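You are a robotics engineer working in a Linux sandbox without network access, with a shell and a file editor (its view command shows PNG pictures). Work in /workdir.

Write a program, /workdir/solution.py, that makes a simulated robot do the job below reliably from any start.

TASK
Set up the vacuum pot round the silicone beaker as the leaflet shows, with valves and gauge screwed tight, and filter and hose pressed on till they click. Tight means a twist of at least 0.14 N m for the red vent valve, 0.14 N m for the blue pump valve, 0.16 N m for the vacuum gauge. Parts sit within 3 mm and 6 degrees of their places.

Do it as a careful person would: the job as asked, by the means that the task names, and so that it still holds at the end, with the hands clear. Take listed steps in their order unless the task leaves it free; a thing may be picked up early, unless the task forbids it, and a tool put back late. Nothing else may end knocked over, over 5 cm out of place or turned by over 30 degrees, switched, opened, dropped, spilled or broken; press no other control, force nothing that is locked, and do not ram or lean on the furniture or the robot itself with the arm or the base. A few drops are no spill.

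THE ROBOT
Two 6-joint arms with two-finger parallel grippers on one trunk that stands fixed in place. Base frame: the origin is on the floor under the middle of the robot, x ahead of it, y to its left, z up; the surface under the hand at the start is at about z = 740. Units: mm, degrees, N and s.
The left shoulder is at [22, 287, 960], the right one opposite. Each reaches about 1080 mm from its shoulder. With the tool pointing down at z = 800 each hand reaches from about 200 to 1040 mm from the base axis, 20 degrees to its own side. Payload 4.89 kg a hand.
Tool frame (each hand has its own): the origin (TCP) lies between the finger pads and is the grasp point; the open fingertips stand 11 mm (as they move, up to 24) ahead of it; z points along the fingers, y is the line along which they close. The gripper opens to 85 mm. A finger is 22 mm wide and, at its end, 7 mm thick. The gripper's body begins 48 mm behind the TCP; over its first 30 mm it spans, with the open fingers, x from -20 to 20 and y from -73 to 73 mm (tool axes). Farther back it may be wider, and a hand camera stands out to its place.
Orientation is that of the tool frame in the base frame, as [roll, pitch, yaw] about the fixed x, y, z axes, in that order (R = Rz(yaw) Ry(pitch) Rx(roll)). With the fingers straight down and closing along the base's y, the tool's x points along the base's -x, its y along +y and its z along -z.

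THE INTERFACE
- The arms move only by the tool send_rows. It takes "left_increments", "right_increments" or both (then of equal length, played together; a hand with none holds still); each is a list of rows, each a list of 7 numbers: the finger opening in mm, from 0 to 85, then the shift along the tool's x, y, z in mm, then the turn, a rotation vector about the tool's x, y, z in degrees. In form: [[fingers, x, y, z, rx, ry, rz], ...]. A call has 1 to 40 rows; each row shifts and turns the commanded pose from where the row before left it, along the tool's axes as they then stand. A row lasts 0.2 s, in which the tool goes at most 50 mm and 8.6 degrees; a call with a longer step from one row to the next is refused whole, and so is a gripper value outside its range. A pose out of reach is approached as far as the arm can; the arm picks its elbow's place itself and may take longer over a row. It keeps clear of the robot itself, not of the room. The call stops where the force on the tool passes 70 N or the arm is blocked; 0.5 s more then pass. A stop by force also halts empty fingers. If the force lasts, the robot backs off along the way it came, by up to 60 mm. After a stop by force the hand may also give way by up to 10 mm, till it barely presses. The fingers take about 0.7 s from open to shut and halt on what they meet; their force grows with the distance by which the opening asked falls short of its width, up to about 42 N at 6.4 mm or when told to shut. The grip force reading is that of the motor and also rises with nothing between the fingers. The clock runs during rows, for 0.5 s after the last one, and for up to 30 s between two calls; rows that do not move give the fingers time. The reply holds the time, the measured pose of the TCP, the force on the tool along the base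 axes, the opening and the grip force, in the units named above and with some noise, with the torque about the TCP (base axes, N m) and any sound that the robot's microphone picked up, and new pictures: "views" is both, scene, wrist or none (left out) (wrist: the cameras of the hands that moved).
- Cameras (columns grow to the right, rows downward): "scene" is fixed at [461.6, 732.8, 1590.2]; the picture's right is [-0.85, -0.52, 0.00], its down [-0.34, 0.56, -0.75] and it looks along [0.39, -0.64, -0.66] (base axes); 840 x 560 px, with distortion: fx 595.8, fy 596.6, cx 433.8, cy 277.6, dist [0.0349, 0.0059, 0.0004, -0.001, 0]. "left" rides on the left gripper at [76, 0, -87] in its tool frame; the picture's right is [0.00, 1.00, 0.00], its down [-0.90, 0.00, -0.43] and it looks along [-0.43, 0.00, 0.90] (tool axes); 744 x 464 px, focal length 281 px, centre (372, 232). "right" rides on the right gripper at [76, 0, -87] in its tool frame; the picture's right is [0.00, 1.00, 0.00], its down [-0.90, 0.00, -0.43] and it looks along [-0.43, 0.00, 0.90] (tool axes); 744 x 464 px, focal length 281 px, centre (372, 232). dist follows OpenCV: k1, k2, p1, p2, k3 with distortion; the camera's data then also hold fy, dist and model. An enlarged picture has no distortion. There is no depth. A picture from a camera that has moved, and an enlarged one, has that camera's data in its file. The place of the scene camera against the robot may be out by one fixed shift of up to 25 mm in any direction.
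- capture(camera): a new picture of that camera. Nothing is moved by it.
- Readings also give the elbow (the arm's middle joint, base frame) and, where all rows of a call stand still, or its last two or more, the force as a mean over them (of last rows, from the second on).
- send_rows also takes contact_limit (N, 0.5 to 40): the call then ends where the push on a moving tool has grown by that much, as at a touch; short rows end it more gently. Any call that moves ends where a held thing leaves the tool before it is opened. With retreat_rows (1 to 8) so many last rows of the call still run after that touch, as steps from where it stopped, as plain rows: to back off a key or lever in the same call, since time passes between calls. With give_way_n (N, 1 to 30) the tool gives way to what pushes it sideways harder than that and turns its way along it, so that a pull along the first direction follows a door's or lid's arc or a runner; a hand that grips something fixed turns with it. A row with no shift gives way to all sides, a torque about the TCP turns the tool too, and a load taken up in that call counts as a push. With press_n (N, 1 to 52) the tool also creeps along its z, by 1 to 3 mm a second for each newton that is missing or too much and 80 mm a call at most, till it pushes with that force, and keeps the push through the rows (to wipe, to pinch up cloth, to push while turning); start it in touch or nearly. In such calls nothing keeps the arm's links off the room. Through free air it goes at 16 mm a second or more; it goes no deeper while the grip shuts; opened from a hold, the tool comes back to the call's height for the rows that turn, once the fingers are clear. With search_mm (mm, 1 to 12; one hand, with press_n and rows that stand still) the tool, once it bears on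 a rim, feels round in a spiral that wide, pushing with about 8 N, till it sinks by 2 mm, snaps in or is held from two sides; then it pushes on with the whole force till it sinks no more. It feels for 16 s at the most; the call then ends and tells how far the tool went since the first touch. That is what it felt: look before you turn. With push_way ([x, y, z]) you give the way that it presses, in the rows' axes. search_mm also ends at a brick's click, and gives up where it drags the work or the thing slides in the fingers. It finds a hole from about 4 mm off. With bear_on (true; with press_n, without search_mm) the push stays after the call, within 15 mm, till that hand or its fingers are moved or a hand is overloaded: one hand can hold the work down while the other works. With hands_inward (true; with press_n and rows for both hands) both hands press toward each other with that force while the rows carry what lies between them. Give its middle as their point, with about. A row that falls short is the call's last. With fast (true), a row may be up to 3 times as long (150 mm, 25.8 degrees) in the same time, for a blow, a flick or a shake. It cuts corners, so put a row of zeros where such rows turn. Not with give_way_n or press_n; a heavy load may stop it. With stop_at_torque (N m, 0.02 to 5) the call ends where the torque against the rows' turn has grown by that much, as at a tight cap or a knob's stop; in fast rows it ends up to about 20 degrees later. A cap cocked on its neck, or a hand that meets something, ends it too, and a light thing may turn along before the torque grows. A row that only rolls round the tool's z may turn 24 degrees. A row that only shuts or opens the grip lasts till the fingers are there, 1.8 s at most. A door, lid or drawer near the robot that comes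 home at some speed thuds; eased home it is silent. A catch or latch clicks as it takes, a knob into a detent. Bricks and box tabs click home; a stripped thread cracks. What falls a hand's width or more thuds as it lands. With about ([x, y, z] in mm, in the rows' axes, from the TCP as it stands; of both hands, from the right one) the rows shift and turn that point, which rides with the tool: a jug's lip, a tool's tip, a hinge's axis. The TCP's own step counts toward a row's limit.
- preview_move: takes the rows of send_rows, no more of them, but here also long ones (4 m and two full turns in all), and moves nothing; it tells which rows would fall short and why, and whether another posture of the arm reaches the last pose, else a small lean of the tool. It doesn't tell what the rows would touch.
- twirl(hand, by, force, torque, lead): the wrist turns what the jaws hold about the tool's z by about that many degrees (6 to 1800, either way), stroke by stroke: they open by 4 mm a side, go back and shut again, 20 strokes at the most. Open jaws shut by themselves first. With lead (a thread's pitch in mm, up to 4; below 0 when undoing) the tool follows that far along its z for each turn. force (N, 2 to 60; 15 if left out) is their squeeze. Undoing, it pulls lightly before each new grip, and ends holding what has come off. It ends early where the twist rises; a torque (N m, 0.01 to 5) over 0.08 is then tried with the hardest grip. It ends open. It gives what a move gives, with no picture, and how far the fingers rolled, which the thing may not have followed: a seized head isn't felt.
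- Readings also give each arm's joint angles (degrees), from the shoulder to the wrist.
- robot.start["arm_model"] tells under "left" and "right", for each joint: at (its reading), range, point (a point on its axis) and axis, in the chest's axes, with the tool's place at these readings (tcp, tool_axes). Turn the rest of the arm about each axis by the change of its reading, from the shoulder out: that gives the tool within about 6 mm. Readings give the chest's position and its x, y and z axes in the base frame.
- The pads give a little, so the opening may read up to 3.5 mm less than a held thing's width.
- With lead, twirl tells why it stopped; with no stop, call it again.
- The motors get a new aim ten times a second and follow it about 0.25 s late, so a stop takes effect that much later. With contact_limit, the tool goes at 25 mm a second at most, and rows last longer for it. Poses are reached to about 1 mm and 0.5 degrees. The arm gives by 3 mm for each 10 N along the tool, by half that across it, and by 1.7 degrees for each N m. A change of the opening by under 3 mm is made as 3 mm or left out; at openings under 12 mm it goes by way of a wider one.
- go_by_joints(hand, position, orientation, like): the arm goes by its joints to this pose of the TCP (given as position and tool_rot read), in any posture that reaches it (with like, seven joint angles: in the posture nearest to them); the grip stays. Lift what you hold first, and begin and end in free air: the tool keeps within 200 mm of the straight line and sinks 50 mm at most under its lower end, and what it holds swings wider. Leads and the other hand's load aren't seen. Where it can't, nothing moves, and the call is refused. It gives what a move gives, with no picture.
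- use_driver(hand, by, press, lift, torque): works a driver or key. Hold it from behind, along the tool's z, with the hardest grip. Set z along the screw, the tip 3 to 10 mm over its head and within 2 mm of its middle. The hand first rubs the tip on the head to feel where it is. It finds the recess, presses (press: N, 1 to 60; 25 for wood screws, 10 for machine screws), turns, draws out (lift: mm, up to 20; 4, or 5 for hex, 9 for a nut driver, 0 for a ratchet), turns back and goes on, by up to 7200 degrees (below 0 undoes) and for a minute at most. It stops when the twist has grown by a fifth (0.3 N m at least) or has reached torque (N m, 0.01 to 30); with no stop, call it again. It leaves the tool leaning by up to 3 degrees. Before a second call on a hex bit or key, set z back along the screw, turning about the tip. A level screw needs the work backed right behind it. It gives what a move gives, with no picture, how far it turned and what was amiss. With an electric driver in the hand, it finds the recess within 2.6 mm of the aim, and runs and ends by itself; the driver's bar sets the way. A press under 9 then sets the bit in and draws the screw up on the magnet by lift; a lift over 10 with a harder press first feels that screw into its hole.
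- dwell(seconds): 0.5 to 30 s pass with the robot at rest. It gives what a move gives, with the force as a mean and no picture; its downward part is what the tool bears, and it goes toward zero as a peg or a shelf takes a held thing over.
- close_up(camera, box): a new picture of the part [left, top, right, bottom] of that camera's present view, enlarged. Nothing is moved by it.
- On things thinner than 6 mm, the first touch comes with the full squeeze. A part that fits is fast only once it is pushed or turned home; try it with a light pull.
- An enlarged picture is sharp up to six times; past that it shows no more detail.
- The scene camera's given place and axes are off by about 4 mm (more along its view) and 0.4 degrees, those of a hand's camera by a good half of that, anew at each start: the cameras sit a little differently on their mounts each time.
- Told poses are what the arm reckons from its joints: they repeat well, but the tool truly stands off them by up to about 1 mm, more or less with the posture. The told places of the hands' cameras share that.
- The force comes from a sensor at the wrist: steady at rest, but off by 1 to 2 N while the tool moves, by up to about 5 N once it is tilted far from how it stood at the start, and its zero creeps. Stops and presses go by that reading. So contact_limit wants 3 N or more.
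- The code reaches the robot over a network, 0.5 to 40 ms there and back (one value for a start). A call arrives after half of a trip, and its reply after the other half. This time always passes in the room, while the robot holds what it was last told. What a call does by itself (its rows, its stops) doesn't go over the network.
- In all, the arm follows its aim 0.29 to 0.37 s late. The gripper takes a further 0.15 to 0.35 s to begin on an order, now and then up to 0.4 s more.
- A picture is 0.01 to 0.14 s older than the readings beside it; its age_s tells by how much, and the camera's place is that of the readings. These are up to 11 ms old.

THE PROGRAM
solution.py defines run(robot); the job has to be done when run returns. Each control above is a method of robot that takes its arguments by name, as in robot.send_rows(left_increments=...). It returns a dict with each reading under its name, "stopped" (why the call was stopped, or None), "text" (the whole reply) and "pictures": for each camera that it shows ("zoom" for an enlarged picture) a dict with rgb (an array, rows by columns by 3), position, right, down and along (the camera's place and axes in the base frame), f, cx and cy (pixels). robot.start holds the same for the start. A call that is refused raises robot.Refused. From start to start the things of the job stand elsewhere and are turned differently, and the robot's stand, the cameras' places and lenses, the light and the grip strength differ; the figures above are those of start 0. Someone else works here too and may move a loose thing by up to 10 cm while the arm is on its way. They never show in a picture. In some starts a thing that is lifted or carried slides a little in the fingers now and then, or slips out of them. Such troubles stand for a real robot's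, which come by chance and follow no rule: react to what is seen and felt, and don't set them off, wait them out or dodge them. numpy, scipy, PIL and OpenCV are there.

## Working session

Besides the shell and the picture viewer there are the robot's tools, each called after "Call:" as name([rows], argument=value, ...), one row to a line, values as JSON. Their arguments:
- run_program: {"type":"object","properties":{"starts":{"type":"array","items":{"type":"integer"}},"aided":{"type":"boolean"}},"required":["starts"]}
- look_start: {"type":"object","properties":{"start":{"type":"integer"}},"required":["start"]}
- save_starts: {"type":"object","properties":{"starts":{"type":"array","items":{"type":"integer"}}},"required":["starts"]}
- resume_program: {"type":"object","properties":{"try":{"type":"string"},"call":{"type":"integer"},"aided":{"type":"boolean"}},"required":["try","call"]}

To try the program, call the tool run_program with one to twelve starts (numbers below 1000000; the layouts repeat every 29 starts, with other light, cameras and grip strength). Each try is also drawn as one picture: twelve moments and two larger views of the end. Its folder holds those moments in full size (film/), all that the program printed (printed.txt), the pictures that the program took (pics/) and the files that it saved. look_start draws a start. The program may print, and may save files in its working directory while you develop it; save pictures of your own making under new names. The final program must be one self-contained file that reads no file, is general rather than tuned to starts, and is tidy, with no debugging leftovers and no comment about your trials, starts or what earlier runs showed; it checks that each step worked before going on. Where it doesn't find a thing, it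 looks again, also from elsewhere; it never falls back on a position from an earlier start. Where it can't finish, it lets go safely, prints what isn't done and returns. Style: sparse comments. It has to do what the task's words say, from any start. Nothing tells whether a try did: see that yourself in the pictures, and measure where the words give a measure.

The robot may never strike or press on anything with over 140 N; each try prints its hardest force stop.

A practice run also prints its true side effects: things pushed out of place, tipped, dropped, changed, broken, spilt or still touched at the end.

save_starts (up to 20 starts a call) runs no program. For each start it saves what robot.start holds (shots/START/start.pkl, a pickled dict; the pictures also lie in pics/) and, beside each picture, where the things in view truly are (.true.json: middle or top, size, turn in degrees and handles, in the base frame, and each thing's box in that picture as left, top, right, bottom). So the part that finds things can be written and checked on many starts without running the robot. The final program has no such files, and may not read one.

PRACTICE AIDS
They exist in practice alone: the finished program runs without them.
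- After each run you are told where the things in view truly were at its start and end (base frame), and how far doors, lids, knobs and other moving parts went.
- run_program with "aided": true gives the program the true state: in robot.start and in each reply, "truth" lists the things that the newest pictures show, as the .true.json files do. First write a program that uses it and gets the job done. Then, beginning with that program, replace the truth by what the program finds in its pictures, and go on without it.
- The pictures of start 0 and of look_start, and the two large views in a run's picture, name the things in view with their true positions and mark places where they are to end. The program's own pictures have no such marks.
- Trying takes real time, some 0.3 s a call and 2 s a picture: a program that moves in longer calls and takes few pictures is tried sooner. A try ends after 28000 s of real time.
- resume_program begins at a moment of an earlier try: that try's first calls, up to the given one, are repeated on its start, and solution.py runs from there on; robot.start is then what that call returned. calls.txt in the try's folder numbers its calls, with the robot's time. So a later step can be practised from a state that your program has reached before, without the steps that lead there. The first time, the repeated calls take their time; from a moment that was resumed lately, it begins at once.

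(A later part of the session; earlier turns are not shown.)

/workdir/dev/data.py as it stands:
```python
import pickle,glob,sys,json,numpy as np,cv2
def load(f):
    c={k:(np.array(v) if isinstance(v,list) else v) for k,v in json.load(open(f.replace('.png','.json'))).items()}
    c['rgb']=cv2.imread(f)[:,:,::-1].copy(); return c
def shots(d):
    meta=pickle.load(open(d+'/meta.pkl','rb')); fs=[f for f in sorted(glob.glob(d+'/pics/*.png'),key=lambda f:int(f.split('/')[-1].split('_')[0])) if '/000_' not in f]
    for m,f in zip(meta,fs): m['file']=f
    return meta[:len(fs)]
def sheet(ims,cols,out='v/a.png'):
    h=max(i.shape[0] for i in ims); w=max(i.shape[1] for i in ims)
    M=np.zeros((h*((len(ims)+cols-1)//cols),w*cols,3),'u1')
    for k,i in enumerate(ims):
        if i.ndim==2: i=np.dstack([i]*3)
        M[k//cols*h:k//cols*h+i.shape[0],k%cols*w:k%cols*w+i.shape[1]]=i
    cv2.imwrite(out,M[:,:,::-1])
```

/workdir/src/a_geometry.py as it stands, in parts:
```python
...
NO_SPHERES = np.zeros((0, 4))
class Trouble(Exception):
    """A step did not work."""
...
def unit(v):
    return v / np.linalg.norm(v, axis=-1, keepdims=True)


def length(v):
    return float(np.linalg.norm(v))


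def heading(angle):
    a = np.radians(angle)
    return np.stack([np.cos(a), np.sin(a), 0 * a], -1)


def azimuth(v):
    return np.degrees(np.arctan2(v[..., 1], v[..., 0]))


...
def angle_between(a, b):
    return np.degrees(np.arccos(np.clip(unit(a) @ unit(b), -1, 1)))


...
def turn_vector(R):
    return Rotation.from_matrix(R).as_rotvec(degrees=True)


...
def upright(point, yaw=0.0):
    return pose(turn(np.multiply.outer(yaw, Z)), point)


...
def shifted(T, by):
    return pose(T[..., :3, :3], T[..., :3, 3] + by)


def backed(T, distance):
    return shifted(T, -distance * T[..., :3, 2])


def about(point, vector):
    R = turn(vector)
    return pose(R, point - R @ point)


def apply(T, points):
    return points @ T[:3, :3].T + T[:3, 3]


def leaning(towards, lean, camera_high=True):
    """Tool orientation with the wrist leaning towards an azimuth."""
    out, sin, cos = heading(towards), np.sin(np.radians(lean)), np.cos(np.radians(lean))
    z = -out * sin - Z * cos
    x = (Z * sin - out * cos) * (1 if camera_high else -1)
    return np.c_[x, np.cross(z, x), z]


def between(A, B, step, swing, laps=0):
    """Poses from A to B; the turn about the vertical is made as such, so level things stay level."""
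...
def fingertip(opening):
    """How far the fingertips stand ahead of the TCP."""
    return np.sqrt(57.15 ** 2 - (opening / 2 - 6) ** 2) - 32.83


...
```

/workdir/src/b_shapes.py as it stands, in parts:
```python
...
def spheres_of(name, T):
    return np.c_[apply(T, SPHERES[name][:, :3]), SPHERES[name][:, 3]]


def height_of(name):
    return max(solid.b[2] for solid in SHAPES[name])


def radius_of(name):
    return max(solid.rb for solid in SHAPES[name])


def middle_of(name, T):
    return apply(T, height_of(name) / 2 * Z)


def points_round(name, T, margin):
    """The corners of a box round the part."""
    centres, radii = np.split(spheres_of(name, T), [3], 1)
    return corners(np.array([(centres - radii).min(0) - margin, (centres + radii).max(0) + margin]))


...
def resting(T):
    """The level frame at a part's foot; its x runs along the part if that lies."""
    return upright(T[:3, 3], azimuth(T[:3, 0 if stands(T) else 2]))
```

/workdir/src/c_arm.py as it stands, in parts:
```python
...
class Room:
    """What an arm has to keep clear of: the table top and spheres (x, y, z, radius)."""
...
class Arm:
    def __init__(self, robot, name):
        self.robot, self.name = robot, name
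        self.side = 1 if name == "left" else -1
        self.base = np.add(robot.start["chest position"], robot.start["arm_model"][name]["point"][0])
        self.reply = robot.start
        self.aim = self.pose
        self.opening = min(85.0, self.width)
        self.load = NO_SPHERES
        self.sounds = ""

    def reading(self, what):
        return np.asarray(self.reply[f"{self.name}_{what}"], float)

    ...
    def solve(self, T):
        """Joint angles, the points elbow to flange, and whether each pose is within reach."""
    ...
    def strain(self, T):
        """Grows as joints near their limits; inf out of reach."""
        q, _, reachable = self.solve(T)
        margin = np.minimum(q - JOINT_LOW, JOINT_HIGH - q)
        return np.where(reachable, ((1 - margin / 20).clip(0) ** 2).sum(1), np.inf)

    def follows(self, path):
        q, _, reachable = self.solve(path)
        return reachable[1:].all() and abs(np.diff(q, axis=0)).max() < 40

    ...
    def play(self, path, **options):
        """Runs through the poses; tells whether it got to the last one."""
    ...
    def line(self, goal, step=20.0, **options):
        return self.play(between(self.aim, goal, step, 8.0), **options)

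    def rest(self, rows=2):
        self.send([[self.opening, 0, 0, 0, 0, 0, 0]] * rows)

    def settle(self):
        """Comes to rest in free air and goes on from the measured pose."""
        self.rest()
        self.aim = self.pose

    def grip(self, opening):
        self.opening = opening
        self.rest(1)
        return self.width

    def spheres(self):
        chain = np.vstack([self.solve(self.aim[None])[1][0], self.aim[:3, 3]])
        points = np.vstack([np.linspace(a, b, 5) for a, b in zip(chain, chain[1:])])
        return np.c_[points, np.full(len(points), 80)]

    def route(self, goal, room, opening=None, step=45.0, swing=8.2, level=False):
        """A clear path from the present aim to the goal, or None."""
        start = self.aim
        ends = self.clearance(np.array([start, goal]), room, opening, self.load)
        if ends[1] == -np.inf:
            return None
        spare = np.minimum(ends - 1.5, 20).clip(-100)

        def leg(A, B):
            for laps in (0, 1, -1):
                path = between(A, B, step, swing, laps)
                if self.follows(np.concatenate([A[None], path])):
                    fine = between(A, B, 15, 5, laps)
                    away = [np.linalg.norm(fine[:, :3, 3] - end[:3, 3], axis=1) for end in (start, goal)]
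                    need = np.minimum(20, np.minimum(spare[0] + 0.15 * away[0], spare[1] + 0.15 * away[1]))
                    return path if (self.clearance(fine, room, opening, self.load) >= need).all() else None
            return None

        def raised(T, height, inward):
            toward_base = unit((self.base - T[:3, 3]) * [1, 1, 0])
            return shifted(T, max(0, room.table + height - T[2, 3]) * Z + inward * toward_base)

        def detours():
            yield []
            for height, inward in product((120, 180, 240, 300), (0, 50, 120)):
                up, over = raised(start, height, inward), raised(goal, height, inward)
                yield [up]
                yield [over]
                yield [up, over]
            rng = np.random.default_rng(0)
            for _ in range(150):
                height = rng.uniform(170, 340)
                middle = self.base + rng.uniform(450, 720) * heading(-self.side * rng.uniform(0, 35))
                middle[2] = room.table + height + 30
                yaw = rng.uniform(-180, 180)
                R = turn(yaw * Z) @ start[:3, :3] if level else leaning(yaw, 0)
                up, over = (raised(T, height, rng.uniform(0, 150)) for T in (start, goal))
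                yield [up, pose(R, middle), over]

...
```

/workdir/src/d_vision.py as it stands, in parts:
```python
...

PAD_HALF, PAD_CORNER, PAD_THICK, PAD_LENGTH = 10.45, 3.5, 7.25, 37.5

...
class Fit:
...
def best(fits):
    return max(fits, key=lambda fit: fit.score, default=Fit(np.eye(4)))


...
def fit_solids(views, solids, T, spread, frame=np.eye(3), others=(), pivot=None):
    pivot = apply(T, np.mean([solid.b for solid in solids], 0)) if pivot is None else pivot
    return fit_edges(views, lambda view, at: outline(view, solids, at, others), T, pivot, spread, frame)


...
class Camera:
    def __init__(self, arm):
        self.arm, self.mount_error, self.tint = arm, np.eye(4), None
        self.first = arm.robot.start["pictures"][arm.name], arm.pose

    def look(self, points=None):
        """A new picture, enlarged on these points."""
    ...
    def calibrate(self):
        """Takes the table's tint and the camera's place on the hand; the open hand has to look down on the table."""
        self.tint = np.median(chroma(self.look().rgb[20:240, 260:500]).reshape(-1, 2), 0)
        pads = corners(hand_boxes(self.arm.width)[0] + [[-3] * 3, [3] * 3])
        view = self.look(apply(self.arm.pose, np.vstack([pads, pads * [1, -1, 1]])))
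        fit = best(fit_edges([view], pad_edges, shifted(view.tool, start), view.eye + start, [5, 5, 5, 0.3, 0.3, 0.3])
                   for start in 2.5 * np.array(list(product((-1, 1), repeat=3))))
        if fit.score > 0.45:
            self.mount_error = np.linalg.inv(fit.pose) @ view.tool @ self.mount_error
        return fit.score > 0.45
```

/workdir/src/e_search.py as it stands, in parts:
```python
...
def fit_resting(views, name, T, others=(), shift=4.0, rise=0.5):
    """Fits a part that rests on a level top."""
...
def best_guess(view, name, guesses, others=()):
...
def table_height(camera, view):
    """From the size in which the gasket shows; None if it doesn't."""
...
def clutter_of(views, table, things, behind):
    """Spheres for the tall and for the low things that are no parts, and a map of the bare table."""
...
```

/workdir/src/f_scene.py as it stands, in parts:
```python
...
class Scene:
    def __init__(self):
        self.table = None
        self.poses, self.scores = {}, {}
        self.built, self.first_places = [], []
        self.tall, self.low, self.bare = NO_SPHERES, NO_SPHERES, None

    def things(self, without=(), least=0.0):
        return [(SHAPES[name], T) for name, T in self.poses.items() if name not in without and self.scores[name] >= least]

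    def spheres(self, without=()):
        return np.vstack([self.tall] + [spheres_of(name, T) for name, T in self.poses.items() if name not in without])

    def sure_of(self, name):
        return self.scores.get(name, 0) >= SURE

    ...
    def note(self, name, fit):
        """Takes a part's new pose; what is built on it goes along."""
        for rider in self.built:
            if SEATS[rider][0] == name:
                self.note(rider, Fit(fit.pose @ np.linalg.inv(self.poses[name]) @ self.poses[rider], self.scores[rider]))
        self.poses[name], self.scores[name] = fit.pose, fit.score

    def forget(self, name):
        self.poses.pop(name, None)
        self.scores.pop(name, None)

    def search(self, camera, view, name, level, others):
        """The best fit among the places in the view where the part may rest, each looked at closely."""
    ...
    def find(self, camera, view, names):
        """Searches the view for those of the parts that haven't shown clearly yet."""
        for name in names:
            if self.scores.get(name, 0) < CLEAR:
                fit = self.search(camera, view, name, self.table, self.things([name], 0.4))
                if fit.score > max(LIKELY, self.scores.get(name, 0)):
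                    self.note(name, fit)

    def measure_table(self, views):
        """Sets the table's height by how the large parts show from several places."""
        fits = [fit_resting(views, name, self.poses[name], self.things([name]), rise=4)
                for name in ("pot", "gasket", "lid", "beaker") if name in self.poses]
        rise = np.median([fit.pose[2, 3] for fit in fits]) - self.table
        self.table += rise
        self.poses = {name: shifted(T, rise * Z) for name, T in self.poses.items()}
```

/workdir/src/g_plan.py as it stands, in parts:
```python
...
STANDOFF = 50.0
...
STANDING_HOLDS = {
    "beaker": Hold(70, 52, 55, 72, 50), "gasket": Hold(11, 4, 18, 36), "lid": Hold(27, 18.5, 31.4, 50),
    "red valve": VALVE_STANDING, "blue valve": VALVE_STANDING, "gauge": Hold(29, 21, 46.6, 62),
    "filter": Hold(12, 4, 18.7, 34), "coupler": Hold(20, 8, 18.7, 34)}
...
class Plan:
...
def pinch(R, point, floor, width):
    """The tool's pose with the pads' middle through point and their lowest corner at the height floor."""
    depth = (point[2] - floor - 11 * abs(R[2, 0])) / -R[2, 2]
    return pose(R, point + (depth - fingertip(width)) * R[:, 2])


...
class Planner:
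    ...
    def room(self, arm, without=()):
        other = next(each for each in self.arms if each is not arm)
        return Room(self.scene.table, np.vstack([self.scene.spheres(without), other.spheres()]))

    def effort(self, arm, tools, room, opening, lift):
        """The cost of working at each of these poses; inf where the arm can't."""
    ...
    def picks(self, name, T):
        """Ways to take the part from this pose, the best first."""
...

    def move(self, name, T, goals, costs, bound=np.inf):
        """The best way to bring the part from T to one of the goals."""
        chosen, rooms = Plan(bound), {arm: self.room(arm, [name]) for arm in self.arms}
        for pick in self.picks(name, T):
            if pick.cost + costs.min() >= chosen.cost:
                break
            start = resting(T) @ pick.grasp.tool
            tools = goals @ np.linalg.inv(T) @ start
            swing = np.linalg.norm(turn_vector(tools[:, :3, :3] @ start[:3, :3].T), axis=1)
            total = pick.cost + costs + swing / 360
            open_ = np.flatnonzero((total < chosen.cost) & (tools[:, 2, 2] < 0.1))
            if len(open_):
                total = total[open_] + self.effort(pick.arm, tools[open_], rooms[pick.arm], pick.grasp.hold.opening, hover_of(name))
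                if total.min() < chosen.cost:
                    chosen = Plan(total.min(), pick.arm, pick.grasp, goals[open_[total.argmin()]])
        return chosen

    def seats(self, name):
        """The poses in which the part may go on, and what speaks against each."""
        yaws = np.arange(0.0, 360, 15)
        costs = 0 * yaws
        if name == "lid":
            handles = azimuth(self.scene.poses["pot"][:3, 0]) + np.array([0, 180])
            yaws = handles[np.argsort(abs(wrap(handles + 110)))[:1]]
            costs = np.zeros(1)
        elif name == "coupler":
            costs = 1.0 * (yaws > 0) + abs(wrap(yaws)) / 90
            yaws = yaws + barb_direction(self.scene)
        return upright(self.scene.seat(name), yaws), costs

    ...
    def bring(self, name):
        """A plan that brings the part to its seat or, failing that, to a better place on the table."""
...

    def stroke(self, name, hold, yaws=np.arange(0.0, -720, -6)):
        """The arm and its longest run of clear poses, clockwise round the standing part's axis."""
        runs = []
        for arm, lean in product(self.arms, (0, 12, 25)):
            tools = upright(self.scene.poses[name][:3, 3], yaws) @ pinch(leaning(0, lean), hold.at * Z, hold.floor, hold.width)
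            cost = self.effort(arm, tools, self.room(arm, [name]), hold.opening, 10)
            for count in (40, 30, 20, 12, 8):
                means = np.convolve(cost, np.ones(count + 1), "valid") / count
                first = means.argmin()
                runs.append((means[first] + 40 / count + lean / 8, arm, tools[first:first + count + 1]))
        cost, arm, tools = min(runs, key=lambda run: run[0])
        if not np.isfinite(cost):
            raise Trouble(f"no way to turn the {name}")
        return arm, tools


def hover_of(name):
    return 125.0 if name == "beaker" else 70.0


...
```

```bash
cd /workdir && python - <<'E'
s=open('src/c_arm.py').read()
s=s.replace('''        self.load = NO_SPHERES
        self.sounds = ""
''','''        self.load = NO_SPHERES
        self.sounds = ""
        self.parking = pose(leaning(90 * self.side, 25), np.array([600, 520 * self.side, 1200]))
''')
s=s.replace('''    def spheres(self):
        chain = np.vstack([self.solve(self.aim[None])[1][0], self.aim[:3, 3]])
''','''    def spheres(self, T):
        chain = np.vstack([self.solve(T[None])[1][0], T[:3, 3]])
''')
s=s.replace('''    def settle(self):
        """Comes to rest in free air and goes on from the measured pose."""
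        self.rest()
        self.aim = self.pose

''','')
s=s.replace('''    def route(self, goal, room, opening=None, step=45.0, swing=8.2, level=False):
        """A clear path from the present aim to the goal, or None."""
        start = self.aim
''','''    def route(self, goal, room):
        """A clear path from the present aim to the goal, or None."""
        start, opening, loaded = self.aim, max(self.opening, self.width), len(self.load) > 0
''')
s=s.replace("path = between(A, B, step, swing, laps)","path = between(A, B, 30 if loaded else 45, 6 if loaded else 8.2, laps)")
s=s.replace('''            yield []
            for height, inward in product((120, 180, 240, 300), (0, 50, 120)):
                up, over = raised(start, height, inward), raised(goal, height, inward)
                yield [up]
                yield [over]
                yield [up, over]
''','''            if length((goal - start)[:2, 3]) < 60:
                yield []
            for height, inward in product((190, 240, 300, 140), (0, 50, 120)):
                yield [raised(start, height, inward), raised(goal, height, inward)]
''')
s=s.replace("start[:3, :3] if level else","start[:3, :3] if loaded else")
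open('src/c_arm.py','w').write(s)

s=open('src/g_plan.py').read()
s=s.replace("other.spheres()]","other.spheres(other.parking)]")
a=s.index("    def move(self"); b=s.index("    def seats(self")
s=s[:a]+'''    def goal_for(self, arm, name, start, T, opening, goals, costs, bound=np.inf):
        """The best of the goals for a part that is at T when the tool is at start."""
        tools = goals @ np.linalg.inv(T) @ start
        costs = costs + np.linalg.norm(turn_vector(tools[:, :3, :3] @ start[:3, :3].T), axis=1) / 360
        left = np.flatnonzero((costs < bound) & (tools[:, 2, 2] < 0.1))
        if not len(left):
            return np.inf, None
        costs = costs[left] + self.effort(arm, tools[left], self.room(arm, [name]), opening, hover_of(name))
        return costs.min(), goals[left[costs.argmin()]]

    def move(self, name, T, goals, costs, bound=np.inf):
        """The best way to bring the part from T to one of the goals."""
        chosen = Plan(bound)
        for pick in self.picks(name, T):
            cost, goal = self.goal_for(pick.arm, name, resting(T) @ pick.grasp.tool, T, pick.grasp.hold.opening,
                                       goals, costs + pick.cost, chosen.cost)
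            if cost < chosen.cost:
                chosen = replace(pick, cost=cost, goal=goal)
        return chosen

'''+s[b:]
a=s.index("    def stroke(self"); b=s.index("def hover_of")
s=s[:a]+'''    def stroke(self, name, tool_at, opening, counts):
        """The arm and its best run of clear poses, 6 degrees apart, clockwise round the part's axis."""
        runs, round_axis = [], upright(self.scene.poses[name][:3, 3], np.arange(0.0, -720, -6))
        for arm, lean in product(self.arms, (0, 12, 25)):
            tools = round_axis @ tool_at(lean)
            cost = self.effort(arm, tools, self.room(arm, [name]), opening, 10)
            cost += 0.3 * np.allclose(arm.aim, arm.parking) + lean / 8
            for count in counts:
                means = np.convolve(cost, np.ones(count), "valid") / count
                first = means.argmin()
                runs.append((means[first] + counts[0] / count, arm, tools[first:first + count]))
        cost, arm, tools = min(runs, key=lambda run: run[0])
        if not np.isfinite(cost):
            raise Trouble(f"no way to get at the {name}")
        return arm, tools


'''+s[b:]
open('src/g_plan.py','w').write(s)
E
cat > src/h_job.py <<'E'


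# ---------------------------------------------------------------- the job

SURVEY_HEIGHT = 1290.0
VIEWPOINTS = [(740, 460), (740, 230), (740, -30), (740, -260), (820, -130), (650, -130), (650, 110), (820, 110), (680, 350)]
PITCH = 1.35
TWISTS = {"red valve": 0.2, "blue valve": 0.2, "gauge": 0.22}
PUSH_FITS = ("filter", "coupler")
# Heights of a part's foot over its seat: when it is just set on, and when it has missed.
LANDINGS = {"beaker": (0, 9.5), "gasket": (0, 7), "lid": (0, 7), "red valve": (4.2, 7.8), "blue valve": (4.2, 7.8),
            "gauge": (4.2, 7.8), "filter": (3, 14), "coupler": (3, 14)}


class Moved(Trouble):
    """A thing has been found away from where it was."""


@dataclass
class Held:
    name: str
    arm: Arm
    hold: Hold
    in_hand: np.ndarray
    origin: np.ndarray

    @property
    def pose(self):
        return self.arm.pose @ self.in_hand

    def tool_for(self, T):
        return T @ np.linalg.inv(self.in_hand)


def distance_between(name, A, B):
    marks = np.array([0 * Z, height_of(name) * Z, 30 * X if name in ("pot", "lid", "coupler") else 0 * X])
    return np.linalg.norm(apply(A, marks) - apply(B, marks), axis=1).max()


class Job:
    def __init__(self, robot):
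        self.arms = [Arm(robot, "left"), Arm(robot, "right")]
        self.cameras = {arm: Camera(arm) for arm in self.arms}
        self.scene = Scene()
        self.planner = Planner(self.scene, self.arms)
        self.held, self.done = None, []

    # -------- moving

    def route(self, arm, goal):
        other = self.other(arm)
        if self.scene.bare is None:
            return arm.route(goal, Room(SURVEY_HEIGHT - 280, other.spheres(other.aim)))
        return arm.route(goal, Room(self.scene.table, np.vstack([self.scene.spheres(), other.spheres(other.aim)])))

    def other(self, arm):
        return self.arms[1 - self.arms.index(arm)]

    def run_path(self, arm, path):
        if path is None:
            raise Trouble(f"no clear way for the {arm.name} arm")
        if not arm.play(path):
            raise Trouble(f"the {arm.name} arm stopped: {arm.reply['stopped']}")
        arm.rest()

    def park(self, arm):
        if not np.allclose(arm.aim, arm.parking):
            self.run_path(arm, self.route(arm, arm.parking))

    def go(self, arm, goal):
        self.park(self.other(arm))
        self.run_path(arm, self.route(arm, goal))

    def let_go(self, arm, opening):
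        arm.grip(opening)
        arm.load, self.held = NO_SPHERES, None
        arm.line(backed(arm.aim, STANDOFF), 12)
        arm.rest()

    # -------- looking

    def look_down(self, arm, eye, like):
        """Brings the empty hand's camera to eye, looking straight down, with the hand turned about as given."""
        self.park(self.other(arm))
        turns = np.array([leaning(towards, 25) for towards in range(0, 360, 15)])
        tools = pose(turns, eye - turns @ CAMERA_PLACE)
        costs = arm.strain(tools) + np.linalg.norm(turn_vector(turns @ like[:3, :3].T), axis=1) / 60
        for i in np.argsort(costs)[:min(4, np.isfinite(costs).sum())]:
            path = self.route(arm, tools[i])
            if path is not None:
                self.run_path(arm, path)
                return True
        return False

    def view_from(self, x, y):
        arm = self.arms[0 if y > 100 else 1]
        arm.opening, camera = 85.0, self.cameras[arm]
        if not self.look_down(arm, np.array([x, y, SURVEY_HEIGHT]), arm.parking):
            return camera, None
        if not camera.calibrated:
            camera.calibrate()
        return camera, camera.look()

    def survey(self):
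        """Finds the table, the parts and what else is in the way."""
        scene, views = self.scene, []
        for count, (x, y) in enumerate(2 * VIEWPOINTS):
            if count >= 4 and all(map(scene.sure_of, SHAPES)) or count >= len(VIEWPOINTS) and len(scene.poses) == len(SHAPES):
                break
            camera, view = self.view_from(x, y)
            if view is not None:
                views.append(view)
                scene.table = scene.table or table_height(camera, view)
                if scene.table:
                    scene.find(camera, view, SHAPES)
        if "pot" not in scene.poses:
            raise Trouble("the pot wasn't found")
        scene.measure_table(views)
        scene.first_places = [T[:2, 3] for T in scene.poses.values()]
        scene.tall, scene.low, scene.bare = clutter_of(views, scene.table, scene.things(), scene.poses["pot"][0, 3])

    def seek(self, name):
        """Looks for a lost part from above, first where it was last."""
        scene = self.scene
        last = scene.last_places.get(name, scene.poses["pot"][:2, 3])
        for x, y in sorted(VIEWPOINTS, key=lambda place: length(last - place)):
            camera, view = self.view_from(x, y)
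            if view is not None:
                scene.find(camera, view, [name])
            if scene.sure_of(name):
                return
        if name not in scene.poses:
            raise Trouble(f"the {name} wasn't found")

    def locate(self, arm, name):
        """Looks closely at a loose part before it is taken."""
        scene, camera = self.scene, self.cameras[arm]
        expected, others = scene.poses[name], scene.things([name])
        view = camera.look(points_round(name, expected, 12))
        fit = fit_resting([view], name, fit_resting([view], name, expected, others).pose, others, shift=2)
        if fit.score < SURE:
            fit = best([fit, scene.search(camera, camera.look(), name, scene.table, others)])
        if fit.score < LIKELY:
            scene.forget(name)
            raise Moved(f"the {name} is gone from its place")
        scene.note(name, fit)
        if distance_between(name, expected, fit.pose) > 9:
            raise Moved(f"the {name} has moved")
        return fit.pose

    def see_held(self, view):
        """Measures how the part lies in the fingers."""
        held = self.held
        tool, T = held.arm.pose, held.pose
        across = tool[:3, 1]
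        along = unit(np.cross(across, T[:3, 2])) if abs(across @ T[:3, 2]) < 0.7 else tool[:3, 0]
        frame, pivot = np.c_[along, across, np.cross(along, across)], apply(tool, (fingertip(held.hold.width) - 7) * Z)
        droop = 2 if held.name == "gasket" else 0.5

        def fitted(T, play):
            return fit_solids([view], SHAPES[held.name], T, [play, 0.5, play, droop, 1.5 * play, 2], frame, pivot=pivot)

        fit = best([fitted(T, 1.2), fitted(fitted(T, 5).pose, 1.2)])
        if fit.score < LIKELY:
            raise Trouble(f"the {held.name} doesn't show as it should in the fingers")
        held.in_hand = np.linalg.inv(tool) @ fit.pose
        held.arm.load = spheres_of(held.name, held.in_hand)

    def see_support(self, name, views):
        """Measures where the part's seat is."""
        scene, (support, place) = self.scene, SEATS[name]
        in_view = [(SHAPES[self.held.name], self.held.pose)] if self.held else []
        base = "lid" if name in PUSH_FITS else support
        fit = fit_resting(views, base, scene.poses[base], scene.things([base]) + in_view, shift=3, rise=1)
        if fit.score < 0.3:
            return False
        scene.note(base, fit)
        if base == "lid":
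            T = scene.poses[support]
            near = [solid for solid in SHAPES[support] if length((solid.a - place)[:2]) < 1 and solid.rb < 30]
            fit = fit_solids(views, near, T, [0.7, 0.7, 0.5, 0, 0, 0], others=scene.things([support]) + in_view)
            if fit.score > LIKELY:
                scene.note(support, fit)
        return True

    def find_stack(self, camera, view):
        """Searches the view for the pot, by what lies on top of it."""
        scene = self.scene
        top = next(name for name in ("lid", "gasket", "pot") if name == "pot" or name in scene.built)
        old = scene.poses[top]
        in_view = [(SHAPES[self.held.name], self.held.pose)] if self.held else []
        fit = scene.search(camera, view, top, old[2, 3], in_view)
        if fit.score < LIKELY:
            return False
        scene.note("pot", Fit(fit.pose @ np.linalg.inv(old) @ scene.poses["pot"], fit.score))
        if top == "gasket":
            guesses = [upright(scene.poses["pot"][:3, 3], yaw) for yaw in range(0, 180, 4)]
            scene.poses["pot"] = best_guess(view, "pot", guesses, scene.things(["pot"]) + in_view).pose
        return True

    def seek_stack(self):
        for x, y in sorted(VIEWPOINTS, key=lambda place: length(self.scene.poses["pot"][:2, 3] - place)):
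            camera, view = self.view_from(x, y)
            if view is not None and self.find_stack(camera, view):
                return
        raise Trouble("the pot wasn't found")

    def inspect(self, name, views):
        """Checks that the part sits on its seat, and notes it as built if so."""
        scene, (rest, missed) = self.scene, LANDINGS[name]
        if not self.see_support(name, views):
            raise Trouble(f"what the {name} sits on doesn't show")
        seat, others = scene.seat(name), scene.things([name])
        tilt = 1.5 if radius_of(name) > 80 else 3
        fit = fit_solids(views, SHAPES[name], scene.poses[name], [2, 2, 2.5, tilt, tilt, 4], others=others)
        offset, slant = fit.pose[:3, 3] - seat, angle_between(fit.pose[:3, 2], Z)
        sits = fit.score > 0.3 and length(offset[:2]) < 4 and offset[2] < (rest + missed) / 2 + 1 and slant < 1.2 * tilt + 0.2
        if name in scene.built:
            scene.built.remove(name)
        if not sits:
            scene.note(name, fit) if fit.score > LIKELY else scene.forget(name)
            raise Trouble(f"the {name} doesn't sit right")
        height = np.clip(offset[2], 0, rest)
        level = upright(np.r_[middle_of(name, fit.pose)[:2], seat[2] + height], azimuth(fit.pose[:3, 0]))
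        scene.note(name, fit_resting(views, name, level, others, shift=1))
        scene.built.append(name)

    # -------- handling

    def take(self, name, plan):
        scene, arm, hold = self.scene, plan.arm, plan.grasp.hold
        arm.opening = hold.opening
        self.go(arm, backed(resting(scene.poses[name]) @ plan.grasp.tool, STANDOFF))
        T = self.locate(arm, name)
        tool = resting(T) @ plan.grasp.tool
        self.planner.failed.append(tool)
        self.reach(arm, tool)
        if not -4 < arm.grip(hold.squeeze) - hold.width < 2.5:
            self.let_go(arm, hold.opening)
            raise Trouble(f"the grip on the {name} has the wrong width")
        fit = fit_resting([self.cameras[arm].look(points_round(name, T, 8))], name, T, shift=2)
        T = fit.pose if fit.score > LIKELY else T
        self.held = Held(name, arm, hold, np.linalg.inv(arm.pose) @ T, T)
        arm.load = spheres_of(name, self.held.in_hand)
        scene.forget(name)
        arm.line(shifted(arm.aim, 30 * Z), 8)
        self.check_grip()

    def reach(self, arm, tool):
        """Goes in along the fingers, feeling for anything in the way."""
        stops = [arm.aim, backed(tool, STANDOFF - 10), backed(tool, 12), tool]
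        arm.play(np.concatenate([between(A, B, step, 3) for A, B, step in zip(stops, stops[1:], (4, 4, 2))]), contact_limit=6)
        if length((arm.pose - tool)[:3, 3]) > 3:
            arm.line(backed(tool, STANDOFF), 12)
            raise Trouble("something is in the fingers' way")

    def check_grip(self):
        if not self.holding():
            raise Trouble(f"the {self.held.name} has left the fingers")

    def holding(self):
        held = self.held
        return held.arm.width > held.hold.width - 4 and "left the tool" not in held.arm.reply["text"]

    def carry(self, T):
        self.go(self.held.arm, self.held.tool_for(T))
        self.check_grip()

    def lower(self, T, limit=4.5):
        """Lowers the held part towards T till it bears; tells how far above T it is then."""
        self.held.arm.line(self.held.tool_for(T), 1.2, contact_limit=limit)
        self.check_grip()
        return self.held.pose[2, 3] - T[2, 3]

    def put_down(self, goal):
        held, scene = self.held, self.scene
        self.carry(shifted(goal, 30 * Z))
        self.see_held(self.cameras[held.arm].look(points_round(held.name, held.pose, 12)))
        held.arm.line(held.tool_for(shifted(goal, 8 * Z)), 4, contact_limit=6)
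        self.lower(shifted(goal, -5 * Z))
        scene.note(held.name, Fit(goal, SURE))
        self.let_go(held.arm, held.hold.opening)

    def hover(self, name, goal):
        """Brings the held part just over its seat, by sight. Returns its pose on the seat."""
        held, scene = self.held, self.scene
        arm, camera = held.arm, self.cameras[held.arm]
        for _ in range(3):
            self.carry(shifted(goal, hover_of(name) * Z))
            views = [camera.look()]
            self.see_held(views[0])
            if self.see_support(name, views):
                break
            if not self.find_stack(camera, views[0]):
                scene.stack_lost = True
                raise Trouble("the pot is gone from its place")
            cost, goal = self.planner.goal_for(arm, name, arm.pose, held.pose, held.hold.opening, *self.planner.seats(name))
            if not np.isfinite(cost):
                raise Trouble(f"no way to put the {name} on")
        else:
            raise Trouble(f"what the {name} goes on doesn't show")
        goal = pose(goal[:3, :3], scene.seat(name))
        arm.line(held.tool_for(shifted(goal, (hover_of(name) - 10) * Z)), 5)
        if not arm.line(held.tool_for(shifted(goal, (LANDINGS[name][1] + 9) * Z)), 5, contact_limit=8):
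            raise Trouble(f"the {name} has met something on its way down")
        arm.rest()
        views.append(camera.look(np.vstack([points_round(name, T, 15) for T in (held.pose, goal)])))
        self.see_held(views[1])
        self.see_support(name, views)
        return pose(goal[:3, :3], scene.seat(name))

    def set_on(self, name, goal):
        """Lowers the held part onto its seat, feeling round if it misses."""
        held, (rest, missed) = self.held, LANDINGS[name]
        arm, goal = held.arm, self.hover(name, goal)
        sight = azimuth(goal[:3, 3] - apply(arm.pose, CAMERA_PLACE))
        for size, angle in [(0, 0)] + [(1.4, angle) for angle in (0, 180, 90, 270)] + [(2.6, angle) for angle in (0, 180, 60, 240, 120, 300)]:
            trial = shifted(goal, size * heading(sight + angle))
            arm.line(held.tool_for(shifted(trial, (missed + 4) * Z)), 3)
            if self.lower(shifted(trial, (rest - 6) * Z)) - 6 < (missed - rest) / 2:
                return
            arm.line(shifted(arm.aim, 4 * Z), 3)
        raise Trouble(f"the {name} doesn't go on")

    def put_on(self, name):
        """Takes the part from the table and leaves it on its seat."""
        scene = self.scene
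        if name not in scene.poses:
            self.seek(name)
        plan = self.planner.bring(name)
        self.take(name, plan)
        if not plan.final:
            self.put_down(plan.goal)
            self.planner.failed.pop()
            raise Moved(f"the {name} now lies where it is easier to take")
        arm, held = plan.arm, self.held
        self.set_on(name, plan.goal)
        if name in PUSH_FITS:
            arm.sounds = ""
            arm.line(shifted(arm.aim, -12 * Z), 1.0, contact_limit=25)
            if self.clicked(arm):
                self.done.append(name)
        scene.note(name, Fit(upright(scene.seat(name) + LANDINGS[name][0] * Z, azimuth(held.pose[:3, 0])), SURE))
        scene.built.append(name)
        self.let_go(arm, held.hold.opening)
        if name not in TWISTS:
            views = [self.cameras[arm].look()]
            if self.look_down(arm, scene.seat(name) + (height_of(name) + 190) * Z, arm.aim):
                views.append(self.cameras[arm].look(points_round("pot", shifted(scene.poses["pot"], 90 * Z), 10)))
            self.inspect(name, views)

    @staticmethod
    def clicked(arm):
        return "snap" in arm.sounds or "click" in arm.sounds

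    def press(self, name):
        """Pushes the part home with the shut fingertips."""
        top = height_of(name) * Z

        def tool_at(lean):
            R = leaning(0, lean)
            return pose(R, top - R @ [-8 * (lean > 0), 0, fingertip(0)])

        arm, (tool,) = self.planner.stroke(name, tool_at, 0, [1])
        arm.opening = 0.0
        self.go(arm, shifted(tool, 40 * Z))
        self.inspect(name, [self.cameras[arm].look()])
        tool = shifted(tool, self.scene.poses[name][:3, 3] - (tool @ np.linalg.inv(tool_at(angle_between(tool[:3, 2], -Z).round())))[:3, 3])
        arm.line(shifted(tool, 8 * Z), 8)
        arm.sounds = ""
        arm.line(shifted(tool, -18 * Z), 1.0, contact_limit=38)
        arm.line(shifted(tool, 40 * Z), 8)
        if not self.clicked(arm):
            raise Trouble(f"the {name} hasn't clicked")

    def screw(self, name):
        """Turns the part down, stroke by stroke, till the wrist feels the twist asked for."""
        scene, hold = self.scene, STANDING_HOLDS[name]
        arm, tools = self.planner.stroke(name, lambda lean: pinch(leaning(0, lean), hold.at * Z, hold.floor, hold.width),
                                         hold.opening, [40, 30, 20, 12, 8])
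        tools = shifted(tools, -scene.poses[name][:3, 3])
        arm.opening, views = hold.opening, []
        for tool in tools[[min(30, len(tools) - 1), 0]]:
            self.go(arm, backed(shifted(tool, scene.poses[name][:3, 3]), STANDOFF))
            views.append(self.cameras[arm].look(points_round(name, scene.poses[name], 35)))
        self.inspect(name, views)
        foot, lowest = scene.poses[name][:3, 3].copy(), scene.seat(name)[2] - 1
        self.reach(arm, shifted(tools[0], foot))
        sink = PITCH / 60 * np.arange(len(tools))[:, None] * Z
        for _ in range(0, 330, len(tools) - 1):
            if abs(arm.grip(0) - hold.width) > 3:
                self.let_go(arm, hold.opening)
                raise Trouble(f"the grip on the {name} has the wrong width")
            arm.rest()
            zero = arm.reading("wrist_torque")[2]
            stroke = shifted(tools, foot - sink)
            ran = arm.play(stroke[1:], stop_at_torque=0.08)
            tight = self.tighten(arm, name, foot, zero, ran)
            foot[2] = max(lowest, foot[2] + arm.aim[2, 3] - stroke[0, 2, 3])
            if tight:
                scene.poses[name] = upright(np.r_[foot[:2], scene.seat(name)[2]])
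                return self.let_go(arm, hold.opening)
            arm.grip(hold.opening)
            back = shifted(tools, foot)
            reached = np.linalg.norm((back - arm.aim)[:, :3, :3], axis=(1, 2)).argmin()
            arm.play(back[reached::-1])
        self.let_go(arm, hold.opening)
        raise Trouble(f"the {name} doesn't get tight")

    def tighten(self, arm, name, foot, zero, ran):
        """Goes on in small steps while the twist is high; tells whether it has reached its aim."""
        for _ in range(30):
            arm.rest()
            twist = arm.reading("wrist_torque")[2] - zero
            if twist >= TWISTS[name]:
                return True
            step = about(foot, -np.clip(60 * (TWISTS[name] - twist), 2, 5) * Z) @ arm.aim
            if twist < 0.07 and ran or not arm.follows(np.array([arm.aim, step])) or not arm.play(step[None]):
                break
        return False

    # -------- the steps

    def recover(self):
        """Empties the hand after a mishap."""
        held, scene = self.held, self.scene
        if held and not self.holding():
            scene.last_places[held.name] = held.pose[:2, 3]
            held.arm.load, self.held = NO_SPHERES, None
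        elif held:
            held.arm.line(shifted(held.arm.aim, 20 * Z), 6)
            self.put_down(held.origin)
        if scene.stack_lost:
            self.seek_stack()
            scene.stack_lost = False

    def mount(self, name):
        failures = 0
        while name not in self.done:
            try:
                self.recover()
                if name not in self.scene.built:
                    self.put_on(name)
                if name in TWISTS:
                    self.screw(name)
                elif name in PUSH_FITS and name not in self.done:
                    self.press(name)
                self.done.append(name)
            except Trouble as trouble:
                print(f"{name}: {trouble}")
                failures += 1 if isinstance(trouble, Moved) else 2
                if failures > 12:
                    raise

    def finish(self):
        """Lets go of anything held and takes the hands away."""
        try:
            self.recover()
        except Trouble:
            if self.held:
                self.held.arm.line(shifted(self.held.arm.aim, -300 * Z), 3, contact_limit=5)
                self.let_go(self.held.arm, self.held.hold.opening)
        for arm in self.arms:
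            try:
                self.park(arm)
            except Trouble:
                arm.line(backed(arm.aim, STANDOFF), 10, contact_limit=10)


def run(robot):
    job = Job(robot)
    try:
        job.survey()
        for name in SEATS:
            job.mount(name)
    except (Trouble, robot.Refused) as trouble:
        print(f"Stopped, as {trouble}. Not done: {', '.join(name for name in SEATS if name not in job.done)}.")
    job.finish()
E
python - <<'E'
s=open('/workdir/src/f_scene.py').read()
s=s.replace("        self.built, self.first_places = [], []\n","        self.built, self.first_places, self.last_places = [], [], {}\n        self.stack_lost = False\n")
s=s.replace('''        self.poses.pop(name, None)
        self.scores.pop(name, None)
''','''        self.last_places[name] = self.poses.pop(name)[:2, 3]
        del self.scores[name]
''')
open('/workdir/src/f_scene.py','w').write(s)
s=open('/workdir/src/d_vision.py').read()
s=s.replace("PAD_HALF, PAD_CORNER","CAMERA_PLACE = np.array([76.0, 0, -87])\nPAD_HALF, PAD_CORNER",1)
s=s.replace("self.arm, self.mount_error, self.tint = arm, np.eye(4), None","self.arm, self.mount_error, self.tint, self.calibrated = arm, np.eye(4), None, False")
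s=s.replace('''            self.mount_error = np.linalg.inv(fit.pose) @ view.tool @ self.mount_error
        return fit.score > 0.45''','''            self.mount_error, self.calibrated = np.linalg.inv(fit.pose) @ view.tool, True''')
open('/workdir/src/d_vision.py','w').write(s)
E
cat > dev/t_plan.py <<'E'
from lib import *
class R: start=pickle.load(open('shots/0/start.pkl','rb'))
def desc(p,name,T):
    a=resting(T)@p.grasp.tool; b=p.goal@np.linalg.inv(T)@a
    d=lambda t:'lean %.0f tw %.0f %s'%(angle_between(t[:3,2],-Z),azimuth(-t[:3,2]) if t[2,2]>-.999 else azimuth(-t[:3,0]),'hi' if t[2,0]>=-1e-6 else 'lo')
    return '%s %.1f w%.0f pick %s place %s yaw %.0f'%(p.arm.name,p.cost,p.grasp.hold.width,d(a),d(b),azimuth(p.goal[:3,0])),a,b
for d in sys.argv[1:]:
    S=Scene(); S.__dict__.update(pickle.load(open(f'v/scene{d}.pkl','rb'))); S.first_places=[T[:2,3] for T in S.poses.values()]
    if 'lid' not in S.poses:
        t=shots(glob.glob('runs/0[23]?_start'+d)[0])[-1]['truth']['acrylic lid']; S.note('lid',Fit(upright(np.r_[t['centre'][:2],S.table],t['yaw']),.5)); S.tall=S.tall[S.tall[:,0]>900]
    arms=[Arm(R,'left'),Arm(R,'right')]; P=Planner(S,arms); print('==',d)
    for name in SEATS:
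        for k in range(3):
            t0=time.time(); T=S.poses[name]
            try: p=P.bring(name)
            except Trouble as e: print(name,e); p=None; break
            s,a,b=desc(p,name,T); arm=p.arm; t1=time.time()
            arm.aim=arm.parking; arm.load=NO_SPHERES; arm.opening=p.grasp.hold.opening; arm.reply=dict(R.start); arm.reply[arm.name+'_gripper_width']=p.grasp.hold.width
            r1=arm.route(backed(a,50),P.room(arm)); arm.aim=shifted(a,30*Z); arm.load=spheres_of(name,np.linalg.inv(a)@T); arm.opening=0
            r2=arm.route(shifted(b,(hover_of(name) if p.final else 30)*Z),P.room(arm,[name])); arm.load=NO_SPHERES; arm.aim=arm.parking
            print('  %-10s'%name,'' if p.final else 'SHUNT',s,'| routes',r1 if r1 is None else len(r1),r2 if r2 is None else len(r2),'t %.0f %.0f'%(t1-t0,time.time()-t1),end=' ')
            S.note(name,Fit(p.goal,.5))
            if p.final: break
            print()
        if not p: S.note(name,Fit(upright(S.seat(name)),.5))
        S.built.append(name)
        if name in TWISTS:
            h=STANDING_HOLDS[name]
            try:
                arm,tools=P.stroke(name,lambda lean: pinch(leaning(0,lean),h.at*Z,h.floor,h.width),h.opening,[40,30,20,12,8]); print('screw',arm.name,len(tools),round(angle_between(tools[0,:3,2],-Z)),end='')
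            except Trouble as e: print(e)
        print(flush=True)
E
export OMP_NUM_THREADS=1 OPENBLAS_NUM_THREADS=1; (python dev/t_plan.py 58 59 60 > v/o1 2>&1 & python dev/t_plan.py 61 62 63 > v/o2 2>&1; wait); cat v/o1 v/o2
```

```text
== 58
  beaker      left 0.8 w55 pick lean 0 tw 15 hi place lean 0 tw 15 hi yaw 0 | routes 12 9 t 4 0 
  gasket      left 0.9 w18 pick lean 0 tw 90 hi place lean 0 tw 90 hi yaw 0 | routes 12 16 t 2 1 
  lid         left 1.1 w31 pick lean 0 tw -7 hi place lean 0 tw -77 hi yaw -92 | routes 16 17 t 0 1 
red valve no way to take the red valve
screw left 40 0
  blue valve  left 1.1 w27 pick lean 45 tw 116 hi place lean 45 tw -165 lo yaw -165 | routes 16 28 t 1 0 screw right 40 0
  gauge       right 1.2 w47 pick lean 15 tw -120 hi place lean 15 tw -120 hi yaw 0 | routes 13 15 t 1 0 screw left 12 12
filter no way to take the filter

  coupler     right 1.3 w19 pick lean 45 tw -104 hi place lean 45 tw -93 lo yaw -2 | routes 11 41 t 0 0 
== 59
  beaker      right 0.7 w55 pick lean 0 tw 75 hi place lean 0 tw 75 hi yaw 0 | routes 23 11 t 4 0 
  gasket      left 0.9 w18 pick lean 0 tw -0 hi place lean 0 tw -0 hi yaw 0 | routes 15 18 t 5 1 
  lid         left 0.6 w31 pick lean 0 tw -97 hi place lean 0 tw -95 hi yaw -95 | routes 27 14 t 1 1 
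  red valve   right 1.3 w27 pick lean 30 tw -2 hi place lean 60 tw 180 lo yaw 180 | routes 16 20 t 0 0 screw left 40 0
  blue valve  right 1.0 w27 pick lean 45 tw -28 hi place lean 45 tw 180 lo yaw 180 | routes 11 21 t 1 0 screw left 40 0
  gauge       right 1.3 w47 pick lean 15 tw 150 hi place lean 15 tw 135 hi yaw -15 | routes 33 18 t 1 0 screw left 40 0
  filter      right 1.3 w19 pick lean 45 tw -145 hi place lean 45 tw 165 lo yaw 165 | routes 11 32 t 1 0 
  coupler     right 1.7 w19 pick lean 15 tw -100 hi place lean 15 tw 175 hi yaw -5 | routes 15 53 t 0 1 
== 60
  beaker      left 0.8 w55 pick lean 0 tw -15 hi place lean 0 tw -15 hi yaw 0 | routes 18 12 t 4 0 
  gasket      left 0.9 w18 pick lean 0 tw -90 hi place lean 0 tw -90 hi yaw 0 | routes 26 16 t 2 1 
  lid         left 1.1 w31 pick lean 0 tw -145 hi place lean 0 tw -91 hi yaw -91 | routes 32 15 t 1 1 
  red valve   right 1.2 w27 pick lean 30 tw 93 lo place lean 60 tw -105 hi yaw -105 | routes 11 21 t 1 0 screw left 40 0
  blue valve SHUNT right 7.1 w54 pick lean 45 tw -171 lo place lean 45 tw -80 hi yaw -81 | routes 18 32 t 7 0 
  blue valve  left 1.1 w27 pick lean 45 tw -171 hi place lean 45 tw 75 lo yaw -15 | routes 35 26 t 1 0 screw right 40 0
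  gauge       left 1.3 w47 pick lean 15 tw -150 hi place lean 15 tw -150 hi yaw 0 | routes 33 13 t 1 0 screw left 12 12
  filter      right 1.1 w19 pick lean 45 tw -108 hi place lean 45 tw 165 lo yaw 165 | routes 13 27 t 1 0 
  coupler     right 1.3 w19 pick lean 45 tw 135 hi place lean 45 tw -92 lo yaw -1 | routes 31 22 t 0 0 
== 61
  beaker      right 0.7 w55 pick lean 0 tw 120 hi place lean 0 tw 120 hi yaw 0 | routes 28 10 t 5 0 
  gasket      left 0.9 w18 pick lean 0 tw -135 hi place lean 0 tw -135 hi yaw 0 | routes 31 17 t 3 1 
  lid         left 1.1 w31 pick lean 0 tw 1 hi place lean 0 tw -164 hi yaw -164 | routes 15 32 t 0 1 
  red valve   right 1.0 w27 pick lean 45 tw -13 hi place lean 45 tw -165 lo yaw -165 | routes 13 21 t 0 0 screw left 12 12
blue valve no way to take the blue valve
screw left 40 0
  gauge       right 0.7 w47 pick lean 0 tw -0 hi place lean 0 tw -0 hi yaw 0 | routes 15 12 t 5 0 screw left 40 0
  filter      right 1.2 w19 pick lean 45 tw 156 lo place lean 45 tw -75 hi yaw -75 | routes 15 25 t 0 0 
  coupler    SHUNT right 7.7 w19 pick lean 45 tw -154 lo place lean 46 tw -111 lo yaw -19 | routes 20 18 t 8 0 
  coupler     right 2.3 w19 pick lean 0 tw 71 hi place lean 90 tw -164 lo yaw -74 | routes 23 23 t 0 0 
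== 62
  beaker      left 0.7 w55 pick lean 0 tw 105 hi place lean 0 tw 105 hi yaw 0 | routes 18 12 t 6 0 
  gasket      left 0.9 w18 pick lean 0 tw 30 hi place lean 0 tw 30 hi yaw 0 | routes 11 17 t 4 1 
  lid         left 1.1 w31 pick lean 0 tw 98 hi place lean 0 tw -96 hi yaw -96 | routes 7 37 t 0 1 
  red valve   right 1.2 w27 pick lean 30 tw -21 hi place lean 60 tw 180 lo yaw 180 | routes 14 23 t 1 0 screw left 40 0
  blue valve SHUNT left 7.3 w54 pick lean 45 tw -170 hi place lean 45 tw 145 lo yaw 145 | routes 35 38 t 19 0 
  blue valve  right 1.1 w27 pick lean 45 tw -125 hi place lean 45 tw -60 lo yaw 30 | routes 13 49 t 1 0 screw left 40 0
  gauge       right 1.3 w47 pick lean 15 tw -135 hi place lean 15 tw -120 hi yaw 15 | routes 15 18 t 1 1 screw left 40 0
  filter      right 1.2 w19 pick lean 45 tw -93 hi place lean 45 tw 165 lo yaw 165 | routes 11 25 t 1 0 
  coupler     right 1.3 w19 pick lean 45 tw -103 hi place lean 45 tw -98 lo yaw -6 | routes 12 40 t 0 0 
== 63
  beaker      right 0.7 w55 pick lean 0 tw 135 hi place lean 0 tw 135 hi yaw 0 | routes 30 10 t 2 0 
  gasket      left 0.9 w18 pick lean 0 tw -45 hi place lean 0 tw -45 hi yaw 0 | routes 20 19 t 4 1 
  lid         left 0.9 w31 pick lean 0 tw -137 hi place lean 0 tw -46 hi yaw -91 | routes 31 20 t 0 1 
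  red valve   left 1.4 w27 pick lean 30 tw -48 hi place lean 60 tw 135 lo yaw 135 | routes 22 21 t 1 0 screw left 40 0
  blue valve  right 1.1 w27 pick lean 45 tw 28 hi place lean 45 tw -150 lo yaw -150 | routes 18 20 t 1 0 screw left 40 0
  gauge       right 1.7 w47 pick lean 15 tw -135 hi place lean 15 tw -120 hi yaw 15 | routes 17 18 t 1 0 screw left 40 0
filter no way to take the filter

  coupler     right 1.4 w19 pick lean 45 tw -81 hi place lean 45 tw -89 lo yaw -1 | routes 17 60 t 0 2 
```

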